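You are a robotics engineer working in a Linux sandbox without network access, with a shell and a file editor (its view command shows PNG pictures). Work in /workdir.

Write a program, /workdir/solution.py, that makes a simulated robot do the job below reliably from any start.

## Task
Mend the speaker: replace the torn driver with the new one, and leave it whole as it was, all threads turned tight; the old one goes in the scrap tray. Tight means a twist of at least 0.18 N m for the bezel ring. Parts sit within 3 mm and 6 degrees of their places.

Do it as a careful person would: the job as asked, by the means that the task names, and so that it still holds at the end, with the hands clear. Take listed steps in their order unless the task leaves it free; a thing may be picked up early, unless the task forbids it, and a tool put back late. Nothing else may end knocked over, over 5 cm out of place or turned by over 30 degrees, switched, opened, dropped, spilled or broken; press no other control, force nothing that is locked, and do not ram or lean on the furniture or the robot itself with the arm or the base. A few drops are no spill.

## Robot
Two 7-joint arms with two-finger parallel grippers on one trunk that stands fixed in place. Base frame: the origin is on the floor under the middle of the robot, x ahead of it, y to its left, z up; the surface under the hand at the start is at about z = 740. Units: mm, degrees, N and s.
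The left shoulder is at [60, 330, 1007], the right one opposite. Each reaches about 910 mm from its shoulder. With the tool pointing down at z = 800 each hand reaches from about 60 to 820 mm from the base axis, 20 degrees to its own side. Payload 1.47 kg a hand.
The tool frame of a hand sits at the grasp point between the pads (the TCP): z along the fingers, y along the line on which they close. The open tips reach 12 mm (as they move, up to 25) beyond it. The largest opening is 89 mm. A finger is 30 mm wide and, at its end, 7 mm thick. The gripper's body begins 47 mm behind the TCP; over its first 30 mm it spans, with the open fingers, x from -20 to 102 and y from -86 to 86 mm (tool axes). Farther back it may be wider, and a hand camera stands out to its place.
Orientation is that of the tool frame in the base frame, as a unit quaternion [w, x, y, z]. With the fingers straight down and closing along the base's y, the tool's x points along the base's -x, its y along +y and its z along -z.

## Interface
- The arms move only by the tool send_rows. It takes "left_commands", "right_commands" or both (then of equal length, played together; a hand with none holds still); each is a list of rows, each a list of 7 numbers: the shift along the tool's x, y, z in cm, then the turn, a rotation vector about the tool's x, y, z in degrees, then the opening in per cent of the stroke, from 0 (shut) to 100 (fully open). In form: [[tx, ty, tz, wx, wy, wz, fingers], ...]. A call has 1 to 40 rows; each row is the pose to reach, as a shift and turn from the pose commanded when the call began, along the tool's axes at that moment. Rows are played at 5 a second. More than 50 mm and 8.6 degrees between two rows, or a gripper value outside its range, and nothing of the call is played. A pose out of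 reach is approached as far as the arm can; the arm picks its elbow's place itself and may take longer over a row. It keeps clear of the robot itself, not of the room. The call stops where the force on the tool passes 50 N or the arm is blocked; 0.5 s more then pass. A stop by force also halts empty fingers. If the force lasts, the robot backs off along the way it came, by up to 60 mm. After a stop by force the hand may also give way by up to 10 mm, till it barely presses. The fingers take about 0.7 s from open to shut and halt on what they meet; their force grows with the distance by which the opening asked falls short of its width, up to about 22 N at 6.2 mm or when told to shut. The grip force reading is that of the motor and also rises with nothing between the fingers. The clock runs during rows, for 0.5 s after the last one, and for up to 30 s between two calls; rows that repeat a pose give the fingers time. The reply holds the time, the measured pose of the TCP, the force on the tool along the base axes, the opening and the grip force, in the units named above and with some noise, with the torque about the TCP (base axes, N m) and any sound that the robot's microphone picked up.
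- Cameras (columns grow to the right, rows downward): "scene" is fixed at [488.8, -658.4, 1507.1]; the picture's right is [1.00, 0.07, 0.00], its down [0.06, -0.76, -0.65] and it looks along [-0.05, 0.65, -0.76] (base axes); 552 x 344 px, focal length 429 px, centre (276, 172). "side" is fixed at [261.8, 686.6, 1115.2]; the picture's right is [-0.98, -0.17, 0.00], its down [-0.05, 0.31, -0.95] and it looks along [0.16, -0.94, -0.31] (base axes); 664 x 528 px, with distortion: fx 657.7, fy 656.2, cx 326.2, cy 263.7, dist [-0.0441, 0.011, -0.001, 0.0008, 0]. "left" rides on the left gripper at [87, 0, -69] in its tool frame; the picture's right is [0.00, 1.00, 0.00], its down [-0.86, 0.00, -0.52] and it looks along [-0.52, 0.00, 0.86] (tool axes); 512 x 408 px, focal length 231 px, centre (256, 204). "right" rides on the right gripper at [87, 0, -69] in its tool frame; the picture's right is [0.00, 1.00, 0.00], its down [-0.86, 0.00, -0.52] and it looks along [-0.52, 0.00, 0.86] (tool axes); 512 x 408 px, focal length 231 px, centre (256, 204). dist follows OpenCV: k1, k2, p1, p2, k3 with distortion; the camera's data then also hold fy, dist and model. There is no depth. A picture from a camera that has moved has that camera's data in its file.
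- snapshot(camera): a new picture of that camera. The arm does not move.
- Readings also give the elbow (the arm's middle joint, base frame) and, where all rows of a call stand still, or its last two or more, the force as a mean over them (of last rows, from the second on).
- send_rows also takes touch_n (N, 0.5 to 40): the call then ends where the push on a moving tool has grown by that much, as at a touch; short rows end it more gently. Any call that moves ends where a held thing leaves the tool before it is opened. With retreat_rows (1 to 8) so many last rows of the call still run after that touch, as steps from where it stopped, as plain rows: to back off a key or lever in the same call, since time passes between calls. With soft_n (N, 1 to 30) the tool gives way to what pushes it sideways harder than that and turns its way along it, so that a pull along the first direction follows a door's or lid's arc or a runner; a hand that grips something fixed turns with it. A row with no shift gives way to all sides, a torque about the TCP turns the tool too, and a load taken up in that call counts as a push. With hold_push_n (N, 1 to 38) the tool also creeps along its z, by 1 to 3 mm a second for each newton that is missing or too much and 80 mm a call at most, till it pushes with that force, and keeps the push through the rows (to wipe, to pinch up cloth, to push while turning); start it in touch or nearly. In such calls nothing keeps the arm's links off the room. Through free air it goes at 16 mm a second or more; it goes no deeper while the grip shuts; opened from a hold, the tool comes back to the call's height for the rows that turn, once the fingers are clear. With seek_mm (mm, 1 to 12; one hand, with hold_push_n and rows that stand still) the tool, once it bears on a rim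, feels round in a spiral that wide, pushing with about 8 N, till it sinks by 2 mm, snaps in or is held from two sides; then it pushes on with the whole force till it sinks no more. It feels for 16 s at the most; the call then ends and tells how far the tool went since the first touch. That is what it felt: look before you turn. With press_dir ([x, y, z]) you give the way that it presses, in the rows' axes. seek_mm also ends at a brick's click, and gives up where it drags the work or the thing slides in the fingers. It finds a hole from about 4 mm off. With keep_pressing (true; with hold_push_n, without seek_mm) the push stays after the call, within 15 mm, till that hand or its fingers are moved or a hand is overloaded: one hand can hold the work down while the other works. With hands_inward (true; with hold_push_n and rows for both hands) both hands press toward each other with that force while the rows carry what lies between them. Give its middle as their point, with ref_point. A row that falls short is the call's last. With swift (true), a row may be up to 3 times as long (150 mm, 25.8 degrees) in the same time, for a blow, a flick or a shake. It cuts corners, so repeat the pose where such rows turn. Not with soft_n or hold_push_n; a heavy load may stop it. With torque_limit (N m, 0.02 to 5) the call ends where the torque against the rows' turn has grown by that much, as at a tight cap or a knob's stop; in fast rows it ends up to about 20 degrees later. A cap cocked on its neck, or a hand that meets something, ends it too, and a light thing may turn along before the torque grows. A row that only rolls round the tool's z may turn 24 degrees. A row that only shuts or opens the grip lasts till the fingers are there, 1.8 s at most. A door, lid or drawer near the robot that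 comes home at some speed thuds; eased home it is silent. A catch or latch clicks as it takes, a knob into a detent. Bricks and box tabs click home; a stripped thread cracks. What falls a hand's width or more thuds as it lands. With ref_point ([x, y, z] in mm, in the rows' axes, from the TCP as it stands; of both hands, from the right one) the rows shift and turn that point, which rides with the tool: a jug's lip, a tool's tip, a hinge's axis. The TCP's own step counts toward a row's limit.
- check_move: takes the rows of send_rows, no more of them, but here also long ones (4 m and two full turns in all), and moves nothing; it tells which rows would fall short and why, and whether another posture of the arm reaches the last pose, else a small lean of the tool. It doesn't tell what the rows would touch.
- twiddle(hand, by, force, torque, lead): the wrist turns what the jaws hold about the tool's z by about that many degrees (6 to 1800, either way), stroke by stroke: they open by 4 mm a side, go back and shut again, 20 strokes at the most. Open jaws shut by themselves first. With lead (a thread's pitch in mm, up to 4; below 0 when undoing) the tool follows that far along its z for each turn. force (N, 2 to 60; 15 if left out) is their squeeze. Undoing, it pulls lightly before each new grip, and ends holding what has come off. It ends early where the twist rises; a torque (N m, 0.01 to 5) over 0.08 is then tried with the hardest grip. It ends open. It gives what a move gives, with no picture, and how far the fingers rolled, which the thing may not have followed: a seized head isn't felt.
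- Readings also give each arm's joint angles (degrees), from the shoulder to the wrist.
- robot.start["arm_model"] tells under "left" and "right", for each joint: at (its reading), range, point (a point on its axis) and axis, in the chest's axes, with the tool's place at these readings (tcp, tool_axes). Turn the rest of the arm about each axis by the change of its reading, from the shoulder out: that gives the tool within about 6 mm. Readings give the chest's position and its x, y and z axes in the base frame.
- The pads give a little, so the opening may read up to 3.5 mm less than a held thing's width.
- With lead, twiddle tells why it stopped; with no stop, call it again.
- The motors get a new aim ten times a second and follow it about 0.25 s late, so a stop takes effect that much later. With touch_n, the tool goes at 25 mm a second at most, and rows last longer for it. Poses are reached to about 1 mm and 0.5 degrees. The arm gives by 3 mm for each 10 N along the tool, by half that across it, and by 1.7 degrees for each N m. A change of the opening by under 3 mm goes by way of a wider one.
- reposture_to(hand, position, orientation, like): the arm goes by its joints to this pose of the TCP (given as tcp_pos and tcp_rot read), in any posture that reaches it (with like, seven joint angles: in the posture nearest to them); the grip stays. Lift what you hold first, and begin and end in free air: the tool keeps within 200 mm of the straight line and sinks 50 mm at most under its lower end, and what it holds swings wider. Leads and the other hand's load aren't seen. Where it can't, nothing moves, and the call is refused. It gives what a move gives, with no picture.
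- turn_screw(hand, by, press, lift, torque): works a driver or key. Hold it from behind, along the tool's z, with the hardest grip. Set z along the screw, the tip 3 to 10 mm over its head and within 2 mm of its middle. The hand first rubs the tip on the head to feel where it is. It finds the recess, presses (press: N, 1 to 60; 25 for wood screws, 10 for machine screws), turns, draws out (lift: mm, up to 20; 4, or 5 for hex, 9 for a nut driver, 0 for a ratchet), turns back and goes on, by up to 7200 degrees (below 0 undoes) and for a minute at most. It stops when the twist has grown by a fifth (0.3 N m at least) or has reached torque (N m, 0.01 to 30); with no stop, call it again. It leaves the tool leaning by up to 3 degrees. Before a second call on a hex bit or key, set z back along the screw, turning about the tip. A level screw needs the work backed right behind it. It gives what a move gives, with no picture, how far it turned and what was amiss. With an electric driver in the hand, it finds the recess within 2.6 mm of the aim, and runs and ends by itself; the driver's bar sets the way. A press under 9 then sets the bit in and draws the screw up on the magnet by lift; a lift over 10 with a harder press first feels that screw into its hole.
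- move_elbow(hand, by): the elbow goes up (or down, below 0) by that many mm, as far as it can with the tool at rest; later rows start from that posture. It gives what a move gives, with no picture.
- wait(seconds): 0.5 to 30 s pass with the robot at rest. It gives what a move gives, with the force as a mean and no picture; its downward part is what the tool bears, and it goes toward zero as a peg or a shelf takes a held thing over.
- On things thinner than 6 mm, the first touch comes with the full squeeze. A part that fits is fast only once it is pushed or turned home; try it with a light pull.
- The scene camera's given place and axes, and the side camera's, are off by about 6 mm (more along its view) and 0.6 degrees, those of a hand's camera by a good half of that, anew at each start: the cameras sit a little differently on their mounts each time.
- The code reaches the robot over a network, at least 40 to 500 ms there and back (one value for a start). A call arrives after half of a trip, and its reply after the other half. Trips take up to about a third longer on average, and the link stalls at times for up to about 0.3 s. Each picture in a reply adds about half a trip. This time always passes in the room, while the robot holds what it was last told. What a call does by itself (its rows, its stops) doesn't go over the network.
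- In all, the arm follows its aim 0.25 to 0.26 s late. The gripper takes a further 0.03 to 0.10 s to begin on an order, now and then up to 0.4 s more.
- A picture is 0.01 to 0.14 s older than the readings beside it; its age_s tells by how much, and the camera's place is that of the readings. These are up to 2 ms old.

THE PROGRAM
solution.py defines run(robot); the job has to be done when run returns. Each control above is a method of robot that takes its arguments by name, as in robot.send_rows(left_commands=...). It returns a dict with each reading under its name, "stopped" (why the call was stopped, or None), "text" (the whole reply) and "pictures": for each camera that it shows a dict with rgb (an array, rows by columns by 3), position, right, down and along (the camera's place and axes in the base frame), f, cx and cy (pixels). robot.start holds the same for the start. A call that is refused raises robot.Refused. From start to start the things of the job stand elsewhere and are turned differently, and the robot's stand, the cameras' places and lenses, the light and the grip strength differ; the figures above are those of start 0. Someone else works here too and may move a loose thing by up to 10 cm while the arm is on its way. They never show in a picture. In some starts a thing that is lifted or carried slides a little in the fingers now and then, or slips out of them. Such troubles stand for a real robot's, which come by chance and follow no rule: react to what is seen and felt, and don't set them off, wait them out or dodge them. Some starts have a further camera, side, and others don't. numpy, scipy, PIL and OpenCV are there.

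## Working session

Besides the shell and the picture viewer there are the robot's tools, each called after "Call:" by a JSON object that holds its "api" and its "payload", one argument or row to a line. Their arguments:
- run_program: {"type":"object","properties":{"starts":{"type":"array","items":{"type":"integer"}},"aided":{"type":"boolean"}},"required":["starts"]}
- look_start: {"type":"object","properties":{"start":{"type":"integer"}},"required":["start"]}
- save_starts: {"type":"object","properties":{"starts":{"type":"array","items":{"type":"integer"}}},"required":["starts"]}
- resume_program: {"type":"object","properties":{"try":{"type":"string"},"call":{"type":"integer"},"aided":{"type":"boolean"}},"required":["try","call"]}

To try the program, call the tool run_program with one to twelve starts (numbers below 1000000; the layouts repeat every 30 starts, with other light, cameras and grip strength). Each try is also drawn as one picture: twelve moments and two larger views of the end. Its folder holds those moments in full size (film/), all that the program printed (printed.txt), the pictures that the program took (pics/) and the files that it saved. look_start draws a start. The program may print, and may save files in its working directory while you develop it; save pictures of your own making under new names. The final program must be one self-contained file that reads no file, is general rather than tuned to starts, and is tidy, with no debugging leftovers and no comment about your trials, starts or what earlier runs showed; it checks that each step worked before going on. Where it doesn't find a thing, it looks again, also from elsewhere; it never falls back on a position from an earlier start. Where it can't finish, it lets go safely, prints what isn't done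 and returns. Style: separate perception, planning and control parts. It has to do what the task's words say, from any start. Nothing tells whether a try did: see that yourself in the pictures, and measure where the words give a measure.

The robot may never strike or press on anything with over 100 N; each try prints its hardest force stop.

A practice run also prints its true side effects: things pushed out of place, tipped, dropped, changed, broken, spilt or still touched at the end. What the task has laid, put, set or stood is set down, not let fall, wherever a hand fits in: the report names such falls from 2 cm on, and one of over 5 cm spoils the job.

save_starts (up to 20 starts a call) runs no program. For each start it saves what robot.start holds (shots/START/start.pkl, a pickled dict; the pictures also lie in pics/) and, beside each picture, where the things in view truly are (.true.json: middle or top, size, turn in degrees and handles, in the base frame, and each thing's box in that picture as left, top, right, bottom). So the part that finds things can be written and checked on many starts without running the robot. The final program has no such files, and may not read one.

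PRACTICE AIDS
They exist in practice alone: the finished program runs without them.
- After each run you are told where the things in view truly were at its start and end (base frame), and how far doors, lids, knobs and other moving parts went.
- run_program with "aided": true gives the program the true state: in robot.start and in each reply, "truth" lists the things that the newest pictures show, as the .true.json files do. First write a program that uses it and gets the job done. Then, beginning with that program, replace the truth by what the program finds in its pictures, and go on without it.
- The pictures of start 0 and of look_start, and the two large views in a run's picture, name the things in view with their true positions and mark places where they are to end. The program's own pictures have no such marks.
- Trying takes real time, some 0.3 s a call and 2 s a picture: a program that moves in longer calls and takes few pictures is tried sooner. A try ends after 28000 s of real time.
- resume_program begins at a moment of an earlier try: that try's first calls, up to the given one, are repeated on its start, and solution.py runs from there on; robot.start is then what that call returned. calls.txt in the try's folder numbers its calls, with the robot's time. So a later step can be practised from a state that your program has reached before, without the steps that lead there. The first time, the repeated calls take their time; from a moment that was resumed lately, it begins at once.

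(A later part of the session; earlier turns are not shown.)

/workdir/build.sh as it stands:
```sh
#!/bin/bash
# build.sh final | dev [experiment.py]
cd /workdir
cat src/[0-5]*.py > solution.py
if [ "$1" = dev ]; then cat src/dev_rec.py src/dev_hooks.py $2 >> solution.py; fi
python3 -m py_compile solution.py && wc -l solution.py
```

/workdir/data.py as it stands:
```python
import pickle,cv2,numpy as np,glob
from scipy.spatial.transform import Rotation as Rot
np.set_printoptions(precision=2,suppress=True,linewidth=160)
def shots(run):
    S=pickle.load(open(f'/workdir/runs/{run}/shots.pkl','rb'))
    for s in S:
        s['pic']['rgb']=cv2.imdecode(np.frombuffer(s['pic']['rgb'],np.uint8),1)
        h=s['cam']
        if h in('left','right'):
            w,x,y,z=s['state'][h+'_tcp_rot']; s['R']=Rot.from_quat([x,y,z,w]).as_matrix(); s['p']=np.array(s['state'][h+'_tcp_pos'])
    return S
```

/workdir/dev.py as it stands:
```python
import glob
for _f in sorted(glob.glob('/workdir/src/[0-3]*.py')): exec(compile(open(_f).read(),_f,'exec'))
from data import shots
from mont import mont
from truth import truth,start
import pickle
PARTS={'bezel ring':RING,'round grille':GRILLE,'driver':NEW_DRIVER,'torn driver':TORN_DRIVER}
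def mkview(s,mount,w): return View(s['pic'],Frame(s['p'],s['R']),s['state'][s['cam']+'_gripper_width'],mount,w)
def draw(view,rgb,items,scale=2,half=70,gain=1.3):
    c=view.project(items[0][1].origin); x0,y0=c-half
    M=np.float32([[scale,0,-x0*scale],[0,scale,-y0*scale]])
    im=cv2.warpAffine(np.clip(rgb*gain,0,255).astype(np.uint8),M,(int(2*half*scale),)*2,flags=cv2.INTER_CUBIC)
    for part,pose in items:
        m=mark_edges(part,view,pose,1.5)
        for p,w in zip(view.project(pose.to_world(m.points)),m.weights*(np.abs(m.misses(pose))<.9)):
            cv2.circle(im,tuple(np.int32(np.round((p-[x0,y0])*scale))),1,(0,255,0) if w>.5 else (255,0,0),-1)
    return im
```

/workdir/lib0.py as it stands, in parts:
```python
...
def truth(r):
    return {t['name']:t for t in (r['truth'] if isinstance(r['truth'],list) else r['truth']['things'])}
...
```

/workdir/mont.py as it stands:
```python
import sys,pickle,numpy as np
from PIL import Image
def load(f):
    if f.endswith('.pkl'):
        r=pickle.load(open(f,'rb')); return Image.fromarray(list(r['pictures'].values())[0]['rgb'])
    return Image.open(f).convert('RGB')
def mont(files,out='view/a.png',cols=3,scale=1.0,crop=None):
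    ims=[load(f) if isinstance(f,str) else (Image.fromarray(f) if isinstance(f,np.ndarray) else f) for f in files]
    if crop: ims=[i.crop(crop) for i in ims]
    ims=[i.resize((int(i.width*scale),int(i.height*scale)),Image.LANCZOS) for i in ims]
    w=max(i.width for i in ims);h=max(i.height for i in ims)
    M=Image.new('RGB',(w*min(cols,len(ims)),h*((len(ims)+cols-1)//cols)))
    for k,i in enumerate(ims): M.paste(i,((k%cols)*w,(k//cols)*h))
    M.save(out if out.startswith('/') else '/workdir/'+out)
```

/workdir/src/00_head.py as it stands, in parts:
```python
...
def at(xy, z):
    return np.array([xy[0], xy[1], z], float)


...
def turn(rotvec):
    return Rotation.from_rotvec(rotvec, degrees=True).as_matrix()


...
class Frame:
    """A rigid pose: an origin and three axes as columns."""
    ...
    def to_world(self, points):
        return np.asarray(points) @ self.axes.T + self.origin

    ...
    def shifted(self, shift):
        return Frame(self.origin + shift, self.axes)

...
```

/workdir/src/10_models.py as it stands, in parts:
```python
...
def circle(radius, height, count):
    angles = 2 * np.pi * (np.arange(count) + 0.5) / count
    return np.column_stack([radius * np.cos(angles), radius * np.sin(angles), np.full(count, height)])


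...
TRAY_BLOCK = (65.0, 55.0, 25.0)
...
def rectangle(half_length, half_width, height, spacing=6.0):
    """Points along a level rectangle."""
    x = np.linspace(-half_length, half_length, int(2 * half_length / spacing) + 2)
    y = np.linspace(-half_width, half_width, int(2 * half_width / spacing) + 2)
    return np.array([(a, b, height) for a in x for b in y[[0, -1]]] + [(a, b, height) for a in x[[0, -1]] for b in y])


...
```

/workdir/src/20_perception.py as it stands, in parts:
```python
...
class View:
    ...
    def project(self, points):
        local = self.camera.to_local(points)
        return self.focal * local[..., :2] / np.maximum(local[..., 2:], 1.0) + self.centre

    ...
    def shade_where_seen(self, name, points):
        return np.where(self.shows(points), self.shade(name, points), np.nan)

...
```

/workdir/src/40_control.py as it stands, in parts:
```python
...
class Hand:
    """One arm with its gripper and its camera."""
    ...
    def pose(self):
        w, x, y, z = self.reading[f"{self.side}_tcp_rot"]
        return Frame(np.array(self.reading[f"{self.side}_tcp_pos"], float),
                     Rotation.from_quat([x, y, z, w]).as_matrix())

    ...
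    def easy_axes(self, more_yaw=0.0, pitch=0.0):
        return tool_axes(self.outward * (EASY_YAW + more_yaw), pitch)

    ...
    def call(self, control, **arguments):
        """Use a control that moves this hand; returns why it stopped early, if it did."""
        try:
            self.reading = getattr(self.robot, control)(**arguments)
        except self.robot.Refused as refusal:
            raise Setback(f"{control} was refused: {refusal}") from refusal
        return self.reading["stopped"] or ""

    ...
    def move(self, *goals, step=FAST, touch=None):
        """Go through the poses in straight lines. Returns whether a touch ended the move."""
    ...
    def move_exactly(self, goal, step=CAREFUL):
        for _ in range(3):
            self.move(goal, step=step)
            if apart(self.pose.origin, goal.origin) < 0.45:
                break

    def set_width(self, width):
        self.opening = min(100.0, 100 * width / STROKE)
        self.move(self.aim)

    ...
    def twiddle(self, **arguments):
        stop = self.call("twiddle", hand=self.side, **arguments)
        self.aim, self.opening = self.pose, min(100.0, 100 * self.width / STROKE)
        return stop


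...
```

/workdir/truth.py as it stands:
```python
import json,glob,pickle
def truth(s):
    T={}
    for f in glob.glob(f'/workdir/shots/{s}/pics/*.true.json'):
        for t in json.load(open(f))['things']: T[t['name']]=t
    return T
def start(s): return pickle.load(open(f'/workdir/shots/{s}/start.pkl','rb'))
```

View /workdir/runs/009_start1/film.png

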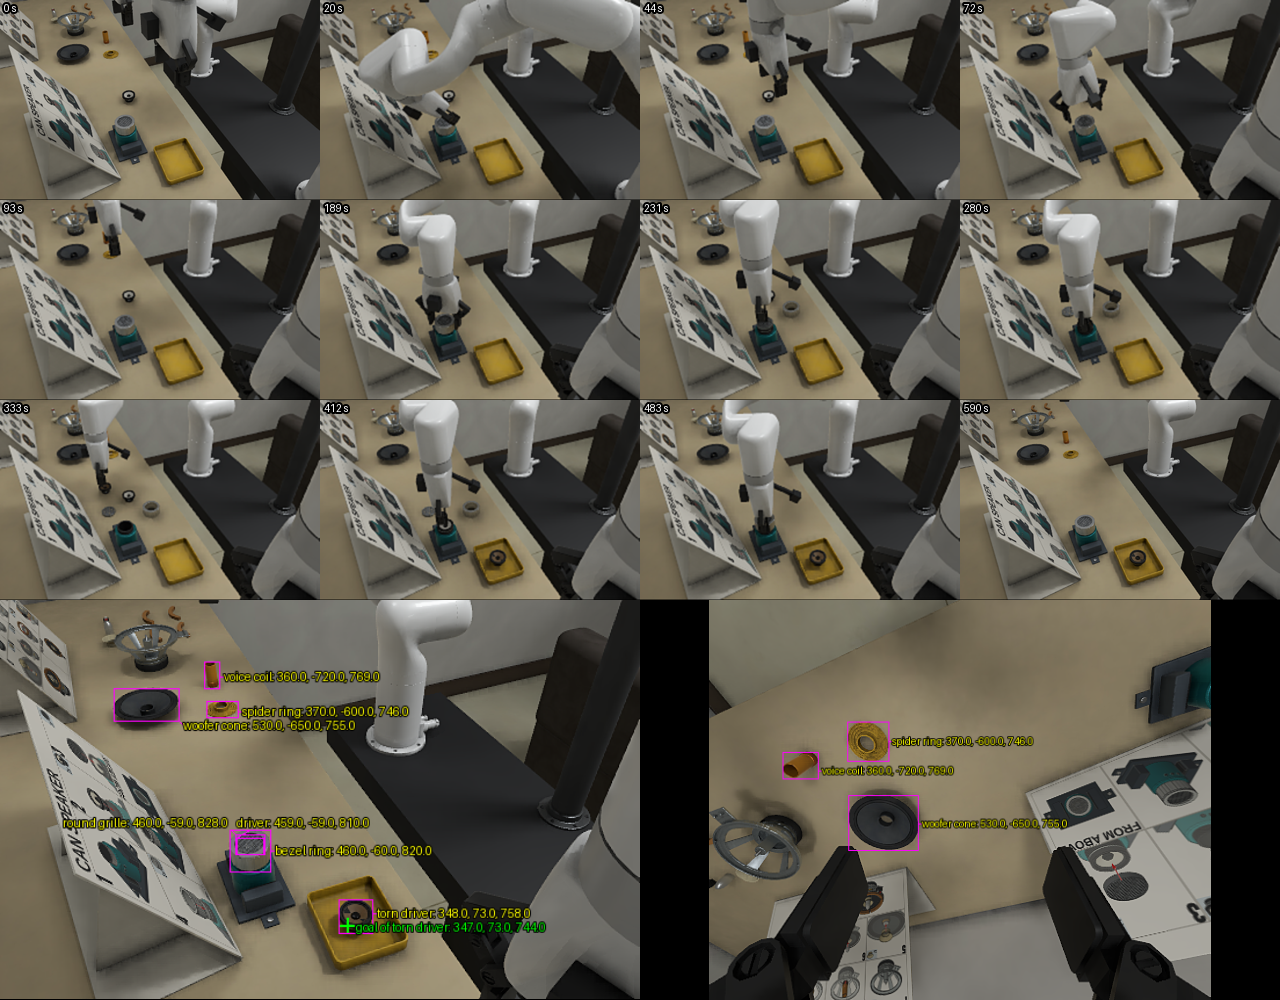

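```bash
cd /workdir && cat > v3.py <<'EOF'
exec(open('dev.py').read())
S=shots('009_start1'); ims=[]
for s in S:
    if s['n'] in(89,117,42,202):
        v=mkview(s,s['mount'],s['w']); im=s['pic']['rgb'].copy()
        tray=Frame(np.array([348.4,74.4,741.3]),turn([0,0,88]))
        rim = tray.to_world(rectangle(TRAY_BLOCK[0] - 10, TRAY_BLOCK[1] - 10, TRAY_BLOCK[2]))
        if s['n'] in (89,117):
          for p,x in zip(v.project(rim),v.shade_where_seen('plain',rim)):
            if np.isfinite(x): cv2.circle(im,tuple(np.int32(p)),1,(255,0,0) if x>.3 else (0,255,0),-1)
        ims.append(im)
mont(ims,cols=4)
EOF
python3 v3.py; cut -c1-170 runs/009_start3/log.txt | grep -v "find_in_hand\|spot_part" | head -120
```

```text
[4 12s]     find_speaker S(F([405.2  92.3 843.2] t0.1 h-67) e0.98 s0.86)  0.4s
[4 12s] calibrate left
[16 32s]     calibrate [[ 3.4  0.9  1.1  0.2  0.3 -0.1] [410.2  90.3 836. ] 0.96]  1.0s
[21 43s] calibrate right
[34 67s]     calibrate [[-3.8  2.9  2.4  0.3 -0.1 -0.3] [409.8  89.9 837.2] 0.85]  1.1s
[40 79s]     find_holder F([410.   90.1 741.6] t0.0 h0)  0.1s
[40 79s]     find_leaflet F([581.8 168.5 741.6] t0.0 h0)  4.7s
[40 79s]     find_tray F([306.8 321.9 741.6] t0.0 h0)  0.2s
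[40 79s] reach_for bezel ring
[45 102s]     confirm S(F([410.1  90.3 836.5] t0.3 h84) e0.90 s0.63) bezel ring mid [410.1  90.2 821.5] TRUE [410.0, 90.0, 820.0] t0 0.1s
[47 106s] unscrew
[48 172s]     twiddle ->  tcp [409.9  89.9 841.5] rolled -990.0
[49 189s]    STOP twiddle it has come off its thread and is still held [409.8, 91.0, 847.7]
[49 189s]     twiddle -> it has come off its thread and is still held tcp [409.8  91.  847.7] rolled -180.0
[49 189s] take bezel ring
[51 190s]     check_grasp -> True grasp [-1.9  0.4  1.6] sw 0.6 w 57.1
[51 190s] set_down [310.  190.1 741.6]
[52 190s]    CHECK left hand would fall short: row 14, 15, 16, 17, 18, 19, 20 (row 14: the arm would meet the robot's body; short by 3.0 mm and 86.0 degrees; another post
[53 190s]    CHECK left hand would fall short: row 14, 15, 16, 17, 18, 19, 20 (row 14: the arm would meet the robot's body; short by 3.0 mm and 86.0 degrees; another post
[54 190s]    CHECK left hand would fall short: row 14, 15, 16, 17, 18, 19, 20 (row 14: the arm would meet the robot's body; short by 3.0 mm and 87.0 degrees; another post
[55 190s]    CHECK left hand would fall short: row 14, 15, 16, 17, 18, 19, 20 (row 14: the arm would meet the robot's body; short by 3.0 mm and 86.0 degrees; another post
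[56 190s]    CHECK left hand would fall short: row 14, 15, 16, 17, 18, 19 (row 14: the arm would meet the robot's body; short by 3.0 mm and 87.0 degrees; another posture 
[57 190s]    CHECK left hand would fall short: row 14, 15, 16, 17, 18 (row 14: the arm would meet the robot's body; short by 3.0 mm and 87.0 degrees; another posture of t
[58 190s]    CHECK left hand would fall short: row 14, 15, 16, 17 (row 14: the arm would meet the robot's body; short by 4.0 mm and 87.0 degrees; another posture of the a
[59 190s]    CHECK left hand would fall short: row 14, 15, 16 (row 14: the arm would meet the robot's body; short by 4.0 mm and 88.0 degrees; another posture of the arm r
[59 190s] set_down [290.  130.1 741.6]
[60 190s]    CHECK left hand would fall short: row 14, 15, 16, 17, 18, 19, 20, 21 (row 14: the arm would meet the robot's body; short by 3.0 mm and 93.0 degrees; another 
[61 190s]    CHECK left hand would fall short: row 14, 15, 16, 17, 18, 19, 20, 21, 22 (row 14: the arm would meet the robot's body; short by 2.0 mm and 92.0 degrees; anot
[62 190s]    CHECK left hand would fall short: row 14, 15, 16, 17, 18, 19, 20 (row 14: the arm would meet the robot's body; short by 3.0 mm and 94.0 degrees; another post
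[63 190s]    CHECK left hand would fall short: row 14, 15, 16, 17, 18, 19, 20, 21, 23 (row 14: the arm would meet the robot's body; short by 2.0 mm and 91.0 degrees; anot
[64 190s]    CHECK left hand would fall short: row 14, 15, 16, 17, 18, 19 (row 14: the arm would meet the robot's body; short by 3.0 mm and 95.0 degrees; another posture 
[65 190s]    CHECK left hand would fall short: row 14, 15, 16, 17, 18 (row 14: the arm would meet the robot's body; short by 3.0 mm and 96.0 degrees; another posture of t
[66 190s]    CHECK left hand would fall short: row 14, 15, 16, 17 (row 14: the arm would meet the robot's body; short by 3.0 mm and 98.0 degrees; another posture of the a
[67 190s]    CHECK left hand would fall short: row 14, 15, 16 (row 14: the arm would meet the robot's body; short by 3.0 mm and 99.0 degrees; another posture of the arm r
[67 190s] set_down [430.  250.1 741.6]
[68 190s]    CHECK left hand would fall short: row 14, 15, 16, 17, 18, 19 (row 14: joint 7 at its end (1 is at the shoulder); short by 2.0 mm and 75.0 degrees; another po
[69 190s]    CHECK left hand would fall short: row 14, 15, 16, 17, 18, 19 (row 14: joint 7 at its end (1 is at the shoulder); short by 2.0 mm and 74.0 degrees; another po
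[70 190s]    CHECK left hand would fall short: row 14, 15, 16, 17, 18, 19 (row 14: joint 7 at its end (1 is at the shoulder); short by 3.0 mm and 74.0 degrees; another po
[71 190s]    CHECK left hand would fall short: row 14, 15, 16, 17, 18, 19 (row 14: joint 7 at its end (1 is at the shoulder); short by 2.0 mm and 74.0 degrees; another po
[72 190s]    CHECK left hand would fall short: row 14, 15, 16, 17, 18, 19 (row 14: joint 7 at its end (1 is at the shoulder); short by 3.0 mm and 74.0 degrees; another po
[73 190s]    CHECK left hand would fall short: row 14, 15, 16, 17, 18 (row 14: joint 7 at its end (1 is at the shoulder); short by 3.0 mm and 74.0 degrees; another postur
[74 190s]    CHECK left hand would fall short: row 14, 15, 16, 17 (row 14: joint 7 at its end (1 is at the shoulder); short by 3.0 mm and 75.0 degrees; another posture of
[75 190s]    CHECK left hand would fall short: row 14, 15, 16 (row 14: joint 7 at its end (1 is at the shoulder); short by 3.0 mm and 75.0 degrees; another posture of the
[75 190s] set_down [430.  330.1 741.6]
[76 190s]    CHECK left hand would fall short: row 14, 15, 16, 17, 18 (row 14: joint 7 at its end (1 is at the shoulder); short by 3.0 mm and 68.0 degrees; another postur
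[77 190s]    CHECK left hand would fall short: row 14, 15, 16, 17, 18 (row 14: joint 7 at its end (1 is at the shoulder); short by 3.0 mm and 69.0 degrees; another postur
[78 190s]    CHECK left hand would fall short: row 14, 15, 16, 17, 18 (row 14: joint 7 at its end (1 is at the shoulder); short by 3.0 mm and 67.0 degrees; another postur
[79 190s]    CHECK left hand would fall short: row 14, 15, 16, 17, 18 (row 14: joint 7 at its end (1 is at the shoulder); short by 3.0 mm and 69.0 degrees; another postur
[80 190s]    CHECK left hand would fall short: row 14, 15, 16, 17, 18, 19 (row 14: joint 7 at its end (1 is at the shoulder); short by 3.0 mm and 66.0 degrees; another po
[81 190s]    CHECK left hand would fall short: row 14, 15, 16, 17, 18 (row 14: joint 7 at its end (1 is at the shoulder); short by 3.0 mm and 65.0 degrees; another postur
[82 190s]    CHECK left hand would fall short: row 14, 15, 16, 17 (row 14: joint 7 at its end (1 is at the shoulder); short by 3.0 mm and 64.0 degrees; another posture of
[83 190s]    CHECK left hand would fall short: row 14, 15, 16 (row 14: joint 7 at its end (1 is at the shoulder); short by 4.0 mm and 62.0 degrees; another posture of the
[83 190s] set_down [430.  -89.9 741.6]
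[84 190s]    CHECK left hand would fall short: row 14, 15, 16, 17, 18, 19, 20, 21 (row 14: joint 1, 7 at its end (1 is at the shoulder); short by 8.0 mm and 176.0 degrees
[85 190s]    CHECK left hand would fall short: row 14, 15, 16, 17, 18, 19, 20, 21, 22 (row 14: joint 1, 7 at its end (1 is at the shoulder); short by 8.0 mm and 172.0 deg
[86 190s]    CHECK left hand would fall short: row 14, 15, 16, 17, 18, 19, 20 (row 14: joint 1, 7 at its end (1 is at the shoulder); short by 9.0 mm and 178.0 degrees; an
[87 190s]    CHECK left hand would fall short: row 14, 15, 16, 17, 18, 19, 20, 21, 22, 23 (row 14: joint 1, 7 at its end (1 is at the shoulder); short by 8.0 mm and 169.0
[88 190s]    CHECK left hand would fall short: row 14, 15, 16, 17, 18, 19 (row 14: joint 1, 7 at its end (1 is at the shoulder); short by 9.0 mm and 181.0 degrees; anothe
[89 190s]    CHECK left hand would fall short: row 14, 15, 16, 17, 18 (row 14: joint 1, 7 at its end (1 is at the shoulder); short by 9.0 mm and 184.0 degrees; another po
[90 190s]    CHECK left hand would fall short: row 14, 15, 16, 17 (row 14: joint 1, 7 at its end (1 is at the shoulder); short by 9.0 mm and 187.0 degrees; another postur
[91 190s]    CHECK left hand would fall short: row 14 (row 14: joint 1, 7 at its end (1 is at the shoulder); short by 8.0 mm and 191.0 degrees; another posture of the arm
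[91 190s] set_down [290.   50.1 741.6]
[92 190s]    CHECK left hand would fall short: row 14, 15, 16, 17, 18, 19, 20, 21 (row 14: the arm would meet the robot's body; short by 2.0 mm and 102.0 degrees; another
[93 190s]    CHECK left hand would fall short: row 14, 15, 16, 17, 18, 19, 20, 21, 22, 23 (row 14: the arm would meet the robot's body; short by 2.0 mm and 99.0 degrees; 
[94 190s]    CHECK left hand would fall short: row 14, 15, 16, 17, 18 (row 14: the arm would meet the robot's body; short by 3.0 mm and 106.0 degrees; another posture of 
[95 190s]    CHECK left hand would fall short: row 14, 15, 16, 17, 18, 19, 20 (row 14: the arm would meet the robot's body; short by 2.0 mm and 103.0 degrees; another pos
[96 190s]    CHECK left hand would fall short: row 14, 15, 16, 17 (row 14: the arm would meet the robot's body; short by 4.0 mm and 110.0 degrees; another posture of the 
[97 190s]    CHECK left hand would fall short: row 14, 15, 16 (row 14: the arm would meet the robot's body; short by 4.0 mm and 113.0 degrees; another posture of the arm 
[98 190s]    CHECK left hand would fall short: row 14, 15 (row 14: the arm would meet the robot's body; short by 4.0 mm and 116.0 degrees; another posture of the arm reac
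[103 221s]     check_grasp -> True grasp [-1.3 -0.2  1.2] sw 0.4 w 57.1
[105 226s]     lower F([290.5  48.8 773.1] t179.4 h-55) -> -1.73 tcp [290.4  48.7 771.4] F [-0.2, -0.1, -0.1]
[105 226s] let_go F([290.   50.1 771.6] t0.0 h0)
[108 230s]     confirm S(F([290.7  48.7 771.3] t0.1 h-105) e0.90 s1.00) bezel ring mid [290.7  48.7 756.3] TRUE [290.0, 49.0, 755.0] t0 0.1s
[108 230s] reach_for grille
[112 236s]     confirm S(F([410.   90.  833.5] t0.4 h55) e0.94 s0.82) grille mid [410.   89.9 829.5] TRUE [410.0, 90.0, 828.0] t0 0.1s
[114 240s] take grille
[116 241s]     check_grasp -> True grasp [ 0.1 -0.1 17.8] sw 0.2 w 48.0
[116 241s] set_down [310.  190.1 741.6]
[120 246s]     check_grasp -> True grasp [-0.6  0.4 18.9] sw 1.0 w 48.0
[122 252s]     lower F([309.6 189.5 768.7] t179.8 h-160) -> -2.18 tcp [309.9 189.2 766.5] F [-0.9, -0.1, 1.6]
[122 252s] let_go F([310.  190.1 749.6] t0.0 h0)
[125 255s]     confirm S(F([309.7 189.1 749.5] t0.2 h98) e0.97 s0.91) grille mid [309.7 189.1 745.5] TRUE [309.0, 189.0, 744.0] t0 0.1s
[125 255s] scrap
[125 255s] look_for_tray [306.8 321.9 741.6]
[129 259s]     find_tray F([306.3 322.5 741.6] t0.0 h0)  0.1s
[129 259s] reach_for torn driver [306.3 322.5 741.6]
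[133 264s]     confirm S(F([410.4  89.9 825.3] t0.4 h55) e0.93 s0.82) torn driver mid [410.3  89.8 811.3] TRUE [410.0, 90.0, 810.0] t0 0.1s
[135 268s] take torn driver
[137 269s]     check_grasp -> True grasp [-0.2  0.3 15.8] sw 0.2 w 48.2
[137 269s] set_down [306.3 322.5 745.6] fn
[141 277s]     tray_is_at True  0.0s
[142 277s]     check_grasp -> True grasp [-0.3 -0.2 15.7] sw 0.1 w 48.2
[144 282s]     lower F([306.  322.8 789.4] t179.8 h-160) -> -1.31 tcp [306.1 323.8 788.1] F [-0.4, 0.3, -0.4]
[144 282s] let_go F([306.3 322.5 773.6] t0.0 h0)
[147 285s]     confirm S(F([305.8 323.5 773.4] t0.2 h143) e0.94 s0.80) torn driver mid [305.8 323.4 759.4] TRUE [306.0, 324.0, 758.0] t0 0.1s
[147 285s] reach_for new driver [410.   90.1 741.6]
[152 292s]     confirm S(F([323.8 -26.8 769.8] t0.5 h178) e0.95 s0.96) new driver mid [323.9 -26.8 755.8] TRUE [324.0, -27.0, 754.0] t0 0.1s
[154 296s] take new driver
[156 298s]     check_grasp -> True grasp [-1.   0.2 18.7] sw -0.5 w 47.4
[156 298s] fit new driver
[159 303s]     check_grasp -> True grasp [-0.6 -0.  18.6] sw -0.7 w 47.4
[162 309s]     lower F([409.5  89.9 844.1] t180.0 h0) -> -0.54 tcp [410.   89.6 843.6] F [0.5, -0.3, 0.2]
[163 309s]     confirm S(F([410.4  89.8 825.3] t0.8 h117) e0.74 s0.94) new driver mid [410.5  89.6 811.3] TRUE [410.0, 90.0, 810.0] t0 0.1s
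[168 315s]     lower F([409.6  90.  843.8] t180.0 h0) -> -0.24 tcp [409.1  89.8 843.6] F [0.1, 0.2, 0.1]
[169 315s]     confirm S(F([409.3  90.1 825.2] t1.2 h115) e0.76 s0.96) new driver mid [409.5  89.8 811.2] TRUE [409.0, 90.0, 810.0] t1 0.1s
[172 320s]     lower F([409.8  89.7 843.9] t180.0 h0) -> -0.45 tcp [410.8  89.3 843.5] F [0.5, -0.1, -0.1]
[173 320s]     confirm S(F([410.6  89.1 825.3] t0.6 h120) e0.74 s0.94) new driver mid [410.7  89.  811.3] TRUE [411.0, 89.0, 810.0] t0 0.1s
[178 327s]     lower F([410.2  90.4 843.8] t180.0 h0) -> -0.29 tcp [409.7  90.6 843.5] F [-0.1, 0.7, -0.9]
[179 327s]     confirm S(F([410.   90.8 825.3] t0.9 h124) e0.78 s0.95) new driver mid [410.2  90.6 811.3] TRUE [410.0, 91.0, 810.0] t0 0.2s
[179 327s] let_go F([410.   90.8 825.6] t0.0 h0)
[182 330s]     confirm S(F([410.2  90.6 825.4] t0.3 h138) e0.92 s0.97) new driver mid [410.3  90.6 811.4] TRUE [410.0, 91.0, 810.0] t0 0.1s
[182 330s] reach_for grille [410.   90.1 741.6]
[186 335s]     confirm S(F([309.6 188.9 749.2] t0.3 h93) e0.94 s0.92) grille mid [309.6 188.9 745.2] TRUE [309.0, 189.0, 744.0] t0 0.1s
[188 339s] take grille
[190 340s]     check_grasp -> True grasp [-1.8  0.  18.5] sw 0.3 w 48.0
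[190 340s] fit grille
[193 346s]     check_grasp -> True grasp [-1.5  0.3 18.4] sw 0.4 w 48.0
[196 351s]     lower F([408.8  89.3 851.9] t180.0 h0) -> -0.64 tcp [408.4  90.2 851.3] F [0.6, -0.9, -0.1]
[197 351s]     confirm S(F([408.7  90.6 833.5] t0.3 h-171) e0.97 s0.79) grille mid [408.7  90.6 829.5] TRUE [409.0, 91.0, 828.0] t1 0.1s
[201 356s]     lower F([409.8  89.7 851.4] t180.0 h0) -> 0.01 tcp [410.1  88.9 851.4] F [0.0, 0.4, 0.1]
```

View /workdir/view/a.png

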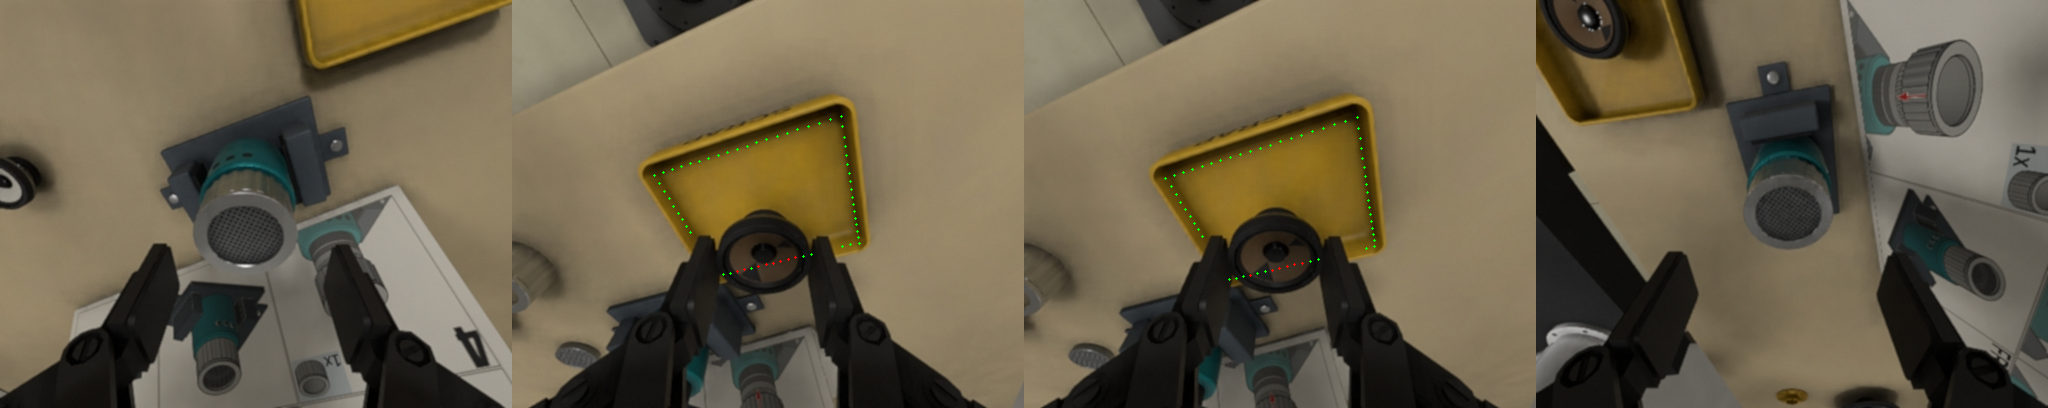

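```bash
cd /workdir && cat > e1.py <<'EOF'
def dev_run(robot):
    robot.start=dict(robot.start); robot.start['pictures']={s:robot.snapshot(camera=s)['pictures'][s] for s in ('left','right')}
    h=Hand(robot,'right'); c=np.array([460,-60,0.])
    h.move(Frame(at(c,880),h.easy_axes()),step=10)
    np.set_printoptions(precision=2)
    def rel(d,step): h.move(h.aim.shifted(np.array(d,float)),step=step); return h.pose.origin-at(c,880)
    out=[]
    cum=np.zeros(3)
    for s in [(0,0)]*4+[(.5,0),(.5,0),(0,.5),(0,.5),(-1,0),(0,-1),(0,0),(0,0)]:
        cum[:2]+=s; a=rel([*s,3],5); b=rel([0,0,-3],1.5); print(s,'up',(a-cum)[:2],'down',(b-cum)[:2])
    h.move_exactly(Frame(at(c,833.3),h.easy_axes(100)),step=8)
    h.set_width(0)
    def roll(a,lim):
        rows=[[0,0,0,0,0,a*k/20,0] for k in range(1,21)]
        st=h.call('send_rows',right_commands=rows,torque_limit=lim); h.aim=h.pose
        robot.snapshot(camera='right')
        print(a,lim,'yaw %.1f'%h.yaw,'M',h.reading['right_moment'],'ring',robot.seen['bezel ring']['yaw'],st[:50],[v for k,v in h.reading.items() if 'sound' in k or 'heard' in k])
    for a in (3,3,3,3,6): roll(a,2.0)
    for a in (-3,-3,-3,-3,-6,-6): roll(a,2.0)
    for t in (0.3,0.45,0.6,0.9):
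        print(t,h.twiddle(by=200,force=20,lead=2,torque=t)[:60],h.reading['fingers rolled'],[v for k,v in h.reading.items() if 'sound' in k or 'heard' in k]); robot.snapshot(camera='right'); print(robot.seen['bezel ring']['yaw'])
    print(h.reading['text'][-500:])
EOF
./build.sh dev e1.py
```

```text
1678 solution.py
```

Call:
{"api": "resume_program", "payload": {
  "try": "009_start1",
  "call": 191,
  "aided": true
}}

```text
start 1: the program ran to its end; ended at 674 s after 59 calls; force stops 0; side effects: none; picture: runs/010_start1/film.png
truly, at the start (base frame, mm): driver middle [391.0, -256.0, 754.0], turned -47.0 degrees; round grille middle [460.0, -60.0, 828.0], turned -90.0 degrees; bezel ring middle [460.0, -60.0, 820.0], turned -90.0 degrees; torn driver middle [460.0, -60.0, 810.0], turned -90.0 degrees; can scrap top [347.0, 73.0, 744.0], turned -92.0 degrees; scrap tray middle [347.0, 73.0, 752.0], turned -92.0 degrees; leaflet middle [638.0, -132.0, 873.0], turned -83.0 degrees
truly, at the end (base frame, mm): driver middle [461.0, -60.0, 810.0], turned -46.0 degrees; round grille middle [477.0, -220.0, 744.0], turned -90.0 degrees; bezel ring middle [460.0, -60.0, 822.0], turned -177.0 degrees; torn driver middle [350.0, 76.0, 758.0], turned -89.0 degrees; can scrap top [347.0, 73.0, 744.0], turned -92.0 degrees; leaflet middle [638.0, -132.0, 873.0], turned -83.0 degrees; scrap tray middle [347.0, 73.0, 752.0], turned -92.0 degrees
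(0, 0) up [ 0.7 -0.3] down [ 0.9 -0.1]
(0, 0) up [1.2 0.7] down [ 0.2 -1.1]
(0, 0) up [ 0.5 -1.2] down [0.3 0.2]
(0, 0) up [ 1.1 -0.2] down [0.3 0.4]
(0.5, 0) up [ 0.7 -0.2] down [1.1 0. ]
(0.5, 0) up [ 1.2 -1.3] down [0.7 0. ]
(0, 0.5) up [ 0.9 -0.2] down [ 0.5 -0.3]
(0, 0.5) up [ 0.9 -0.1] down [1.3 0. ]
(-1, 0) up [ 0.6 -0.6] down [0.3 0.1]
(0, -1) up [ 0.8 -0.2] down [ 0.6 -0.4]
(0, 0) up [ 1.9 -1. ] down [ 0.7 -0.2]
(0, 0) up [ 0.7 -0.3] down [0.9 0. ]
3 2.0 yaw -122.8 M [0.01, 0.0, 0.03] ring -100.0  []
3 2.0 yaw -125.7 M [0.04, -0.05, 0.03] ring -103.0  []
3 2.0 yaw -128.7 M [0.01, 0.01, 0.0] ring -106.0  []
3 2.0 yaw -131.7 M [0.03, -0.01, 0.01] ring -109.0  []
6 2.0 yaw -137.8 M [-0.03, -0.01, -0.02] ring -115.0  []
-3 2.0 yaw -134.8 M [0.0, -0.01, -0.04] ring -112.0  []
-3 2.0 yaw -131.8 M [-0.01, 0.01, 0.02] ring -109.0  []
-3 2.0 yaw -128.8 M [-0.04, -0.02, 0.0] ring -106.0  []
-3 2.0 yaw -125.7 M [0.04, -0.01, -0.03] ring -103.0  []
-6 2.0 yaw -119.7 M [0.0, 0.01, 0.0] ring -97.0  []
-6 2.0 yaw -114.0 M [0.04, -0.02, 0.01] ring -91.0  []
0.3  200.0 []
68.0
0.45  200.0 []
-133.0
0.6  200.0 []
26.0
0.9  200.0 []
-177.0
[-12.8, 514.5, 1230.9]
right_tcp_pos: [459.6, -59.1, 830.5]
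right_tcp_rot: [0.01, 0.992, -0.124, 0.004]
right_contact_force: [0.1, 0.5, 0.1]
right_mean force: [-0.02, 0.08, 0.1]
right_moment: [0.01, -0.02, -0.01]
right_gripper_width: 71.9
right_grip_force: 0.2
right_joint angles: [149.8, -35.9, -109.7, 121.1, -44.0, 54.9, 79.5]
right_elbow: [246.2, -382.3, 1231.1]
chest position: [-0.1, -0.2, 1007.0]
chest axes: [[1.0, 0.0, 0.0], [0.0, 1.0, 0.0], [0.0, 0.0, 1.0]]
fingers rolled: 200.0
strokes: 3
```

```bash
cd /workdir && cat > e1.py <<'EOF'
def dev_run(robot):
    h=Hand(robot,'right'); L=Hand(robot,'left'); L.move(Frame(np.array([390,430,1080.]),L.easy_axes()))
    c=np.array(robot.truth['bezel ring']['centre'],float)
    h.move(Frame(at(c,900),h.easy_axes(100)))
    np.set_printoptions(precision=2)
    h.move_exactly(Frame(at(c,833.3),h.easy_axes(100)),step=8)
    snd=lambda:[v for k,v in h.reading.items() if 'sound' in k or 'heard' in k]
    def ring(): robot.snapshot(camera='right'); t=robot.seen['bezel ring']; return t['yaw'],t['centre'][2]
    def roll(a):
        rows=[[0,0,0,0,0,a*min(k,4)/4,0] for k in range(1,7)]
        st=h.call('send_rows',right_commands=rows); h.aim=h.pose
        print('%.1f:%.2f:%d'%(h.yaw,h.reading['right_moment'][2],ring()[0]),*snd(),end='  ')
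    h.set_width(0); print('undo',ring())
    for a in [-2]*7: roll(a)
    for t in (0.3,0.3,0.45,0.6,0.9,1.3):
        print('\nT',t,h.twiddle(by=200,force=20,lead=2,torque=t)[:40],h.reading['fingers rolled'],snd(),ring())
        if t<0.4:
            h.set_width(0)
            for a in [-2]*6: roll(a)
EOF
./build.sh dev e1.py
```

```text
1675 solution.py
```

Call:
{"api": "run_program", "payload": {
  "starts": [1,12],
  "aided": true
}}

```text
start 1: the program ran to its end; ended at 176 s after 57 calls; force stops 0; side effects: none; picture: runs/011_start1/film.png
truly, at the start (base frame, mm): driver middle [391.0, -256.0, 754.0], turned -47.0 degrees; round grille middle [460.0, -60.0, 828.0], turned -90.0 degrees; bezel ring middle [460.0, -60.0, 820.0], turned -90.0 degrees; torn driver middle [460.0, -60.0, 810.0], turned -90.0 degrees; can scrap top [347.0, 73.0, 744.0], turned -92.0 degrees; scrap tray middle [347.0, 73.0, 752.0], turned -92.0 degrees; leaflet middle [638.0, -132.0, 873.0], turned -83.0 degrees
truly, at the end (base frame, mm): driver middle [391.0, -256.0, 754.0], turned -47.0 degrees; round grille middle [460.0, -60.0, 828.0], turned -90.0 degrees; bezel ring middle [460.0, -60.0, 820.0], turned -90.0 degrees; torn driver middle [460.0, -60.0, 810.0], turned -90.0 degrees; can scrap top [347.0, 73.0, 744.0], turned -92.0 degrees; leaflet middle [638.0, -132.0, 873.0], turned -83.0 degrees; scrap tray middle [347.0, 73.0, 752.0], turned -92.0 degrees
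undo (-90.0, 820.0)
-118.6:-0.23:-89  -116.2:-0.26:-86  -114.5:-0.23:-85  -112.6:-0.24:-83  -110.6:-0.21:-81  -108.1:0.02:-79  -105.8:0.04:-76  
T 0.3 the twist at the wrist rose to the torqu 11.0 [] (-89.0, 820.0)
-123.7:-0.23:-87  -121.8:-0.21:-85  -119.9:-0.21:-83  -117.3:-0.21:-81  -115.1:0.00:-79  -113.1:0.00:-77  
T 0.3 the twist at the wrist rose to the torqu 11.0 [] (-90.0, 820.0)
-133.5:-0.26:-88  -131.3:-0.23:-86  -129.4:-0.24:-84  -127.4:-0.23:-82  -125.2:-0.21:-80  -123.3:-0.03:-78  
T 0.45 the twist at the wrist rose to the torqu 10.0 [] (-90.0, 820.0)

T 0.6 the twist at the wrist rose to the torqu 1.0 [] (-90.0, 820.0)

T 0.9  200.0 [] (-90.0, 820.0)

T 1.3 it turns too hard, or the strokes slip,  180.0 [] (-90.0, 820.0)

start 12: the program ran to its end; ended at 158 s after 58 calls; force stops 0; side effects: none; picture: runs/011_start12/film.png
truly, at the start (base frame, mm): driver middle [538.0, 101.0, 754.0], turned 57.0 degrees; round grille middle [460.0, 40.0, 828.0], turned -90.0 degrees; bezel ring middle [460.0, 40.0, 820.0], turned -90.0 degrees; torn driver middle [460.0, 40.0, 810.0], turned -90.0 degrees; can scrap top [406.0, 295.0, 744.0], turned -107.0 degrees; scrap tray middle [406.0, 295.0, 752.0], turned -107.0 degrees; leaflet middle [759.0, -8.0, 873.0], turned -104.0 degrees
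truly, at the end (base frame, mm): driver middle [538.0, 101.0, 754.0], turned 57.0 degrees; round grille middle [460.0, 40.0, 828.0], turned -90.0 degrees; bezel ring middle [460.0, 40.0, 820.0], turned -90.0 degrees; torn driver middle [460.0, 40.0, 810.0], turned -90.0 degrees; can scrap top [406.0, 295.0, 744.0], turned -107.0 degrees; scrap tray middle [406.0, 295.0, 752.0], turned -107.0 degrees; leaflet middle [759.0, -8.0, 873.0], turned -104.0 degrees
undo (-90.0, 820.0)
-118.7:-0.24:-89  -116.4:-0.24:-86  -114.7:-0.22:-85  -112.3:-0.20:-82  -110.4:-0.21:-80  -108.0:-0.01:-78  -106.3:0.04:-76  
T 0.3 the twist at the wrist rose to the torqu 11.0 [] (-88.0, 820.0)
-122.5:-0.26:-86  -120.4:-0.23:-84  -118.5:-0.25:-82  -116.5:-0.20:-80  -114.1:0.02:-78  -111.8:0.01:-76  
T 0.3 the twist at the wrist rose to the torqu 11.0 [] (-90.0, 820.0)
-133.1:-0.23:-88  -131.2:-0.26:-86  -129.2:-0.21:-84  -127.3:-0.17:-83  -125.1:-0.20:-81  -122.4:0.04:-78  
T 0.45 the twist at the wrist rose to the torqu 11.0 [] (-88.0, 820.0)

T 0.6 the twist at the wrist rose to the torqu 8.0 [] (-86.0, 820.0)

T 0.9  200.0 [] (-90.0, 820.0)

T 1.3  200.0 [] (-90.0, 820.0)
```

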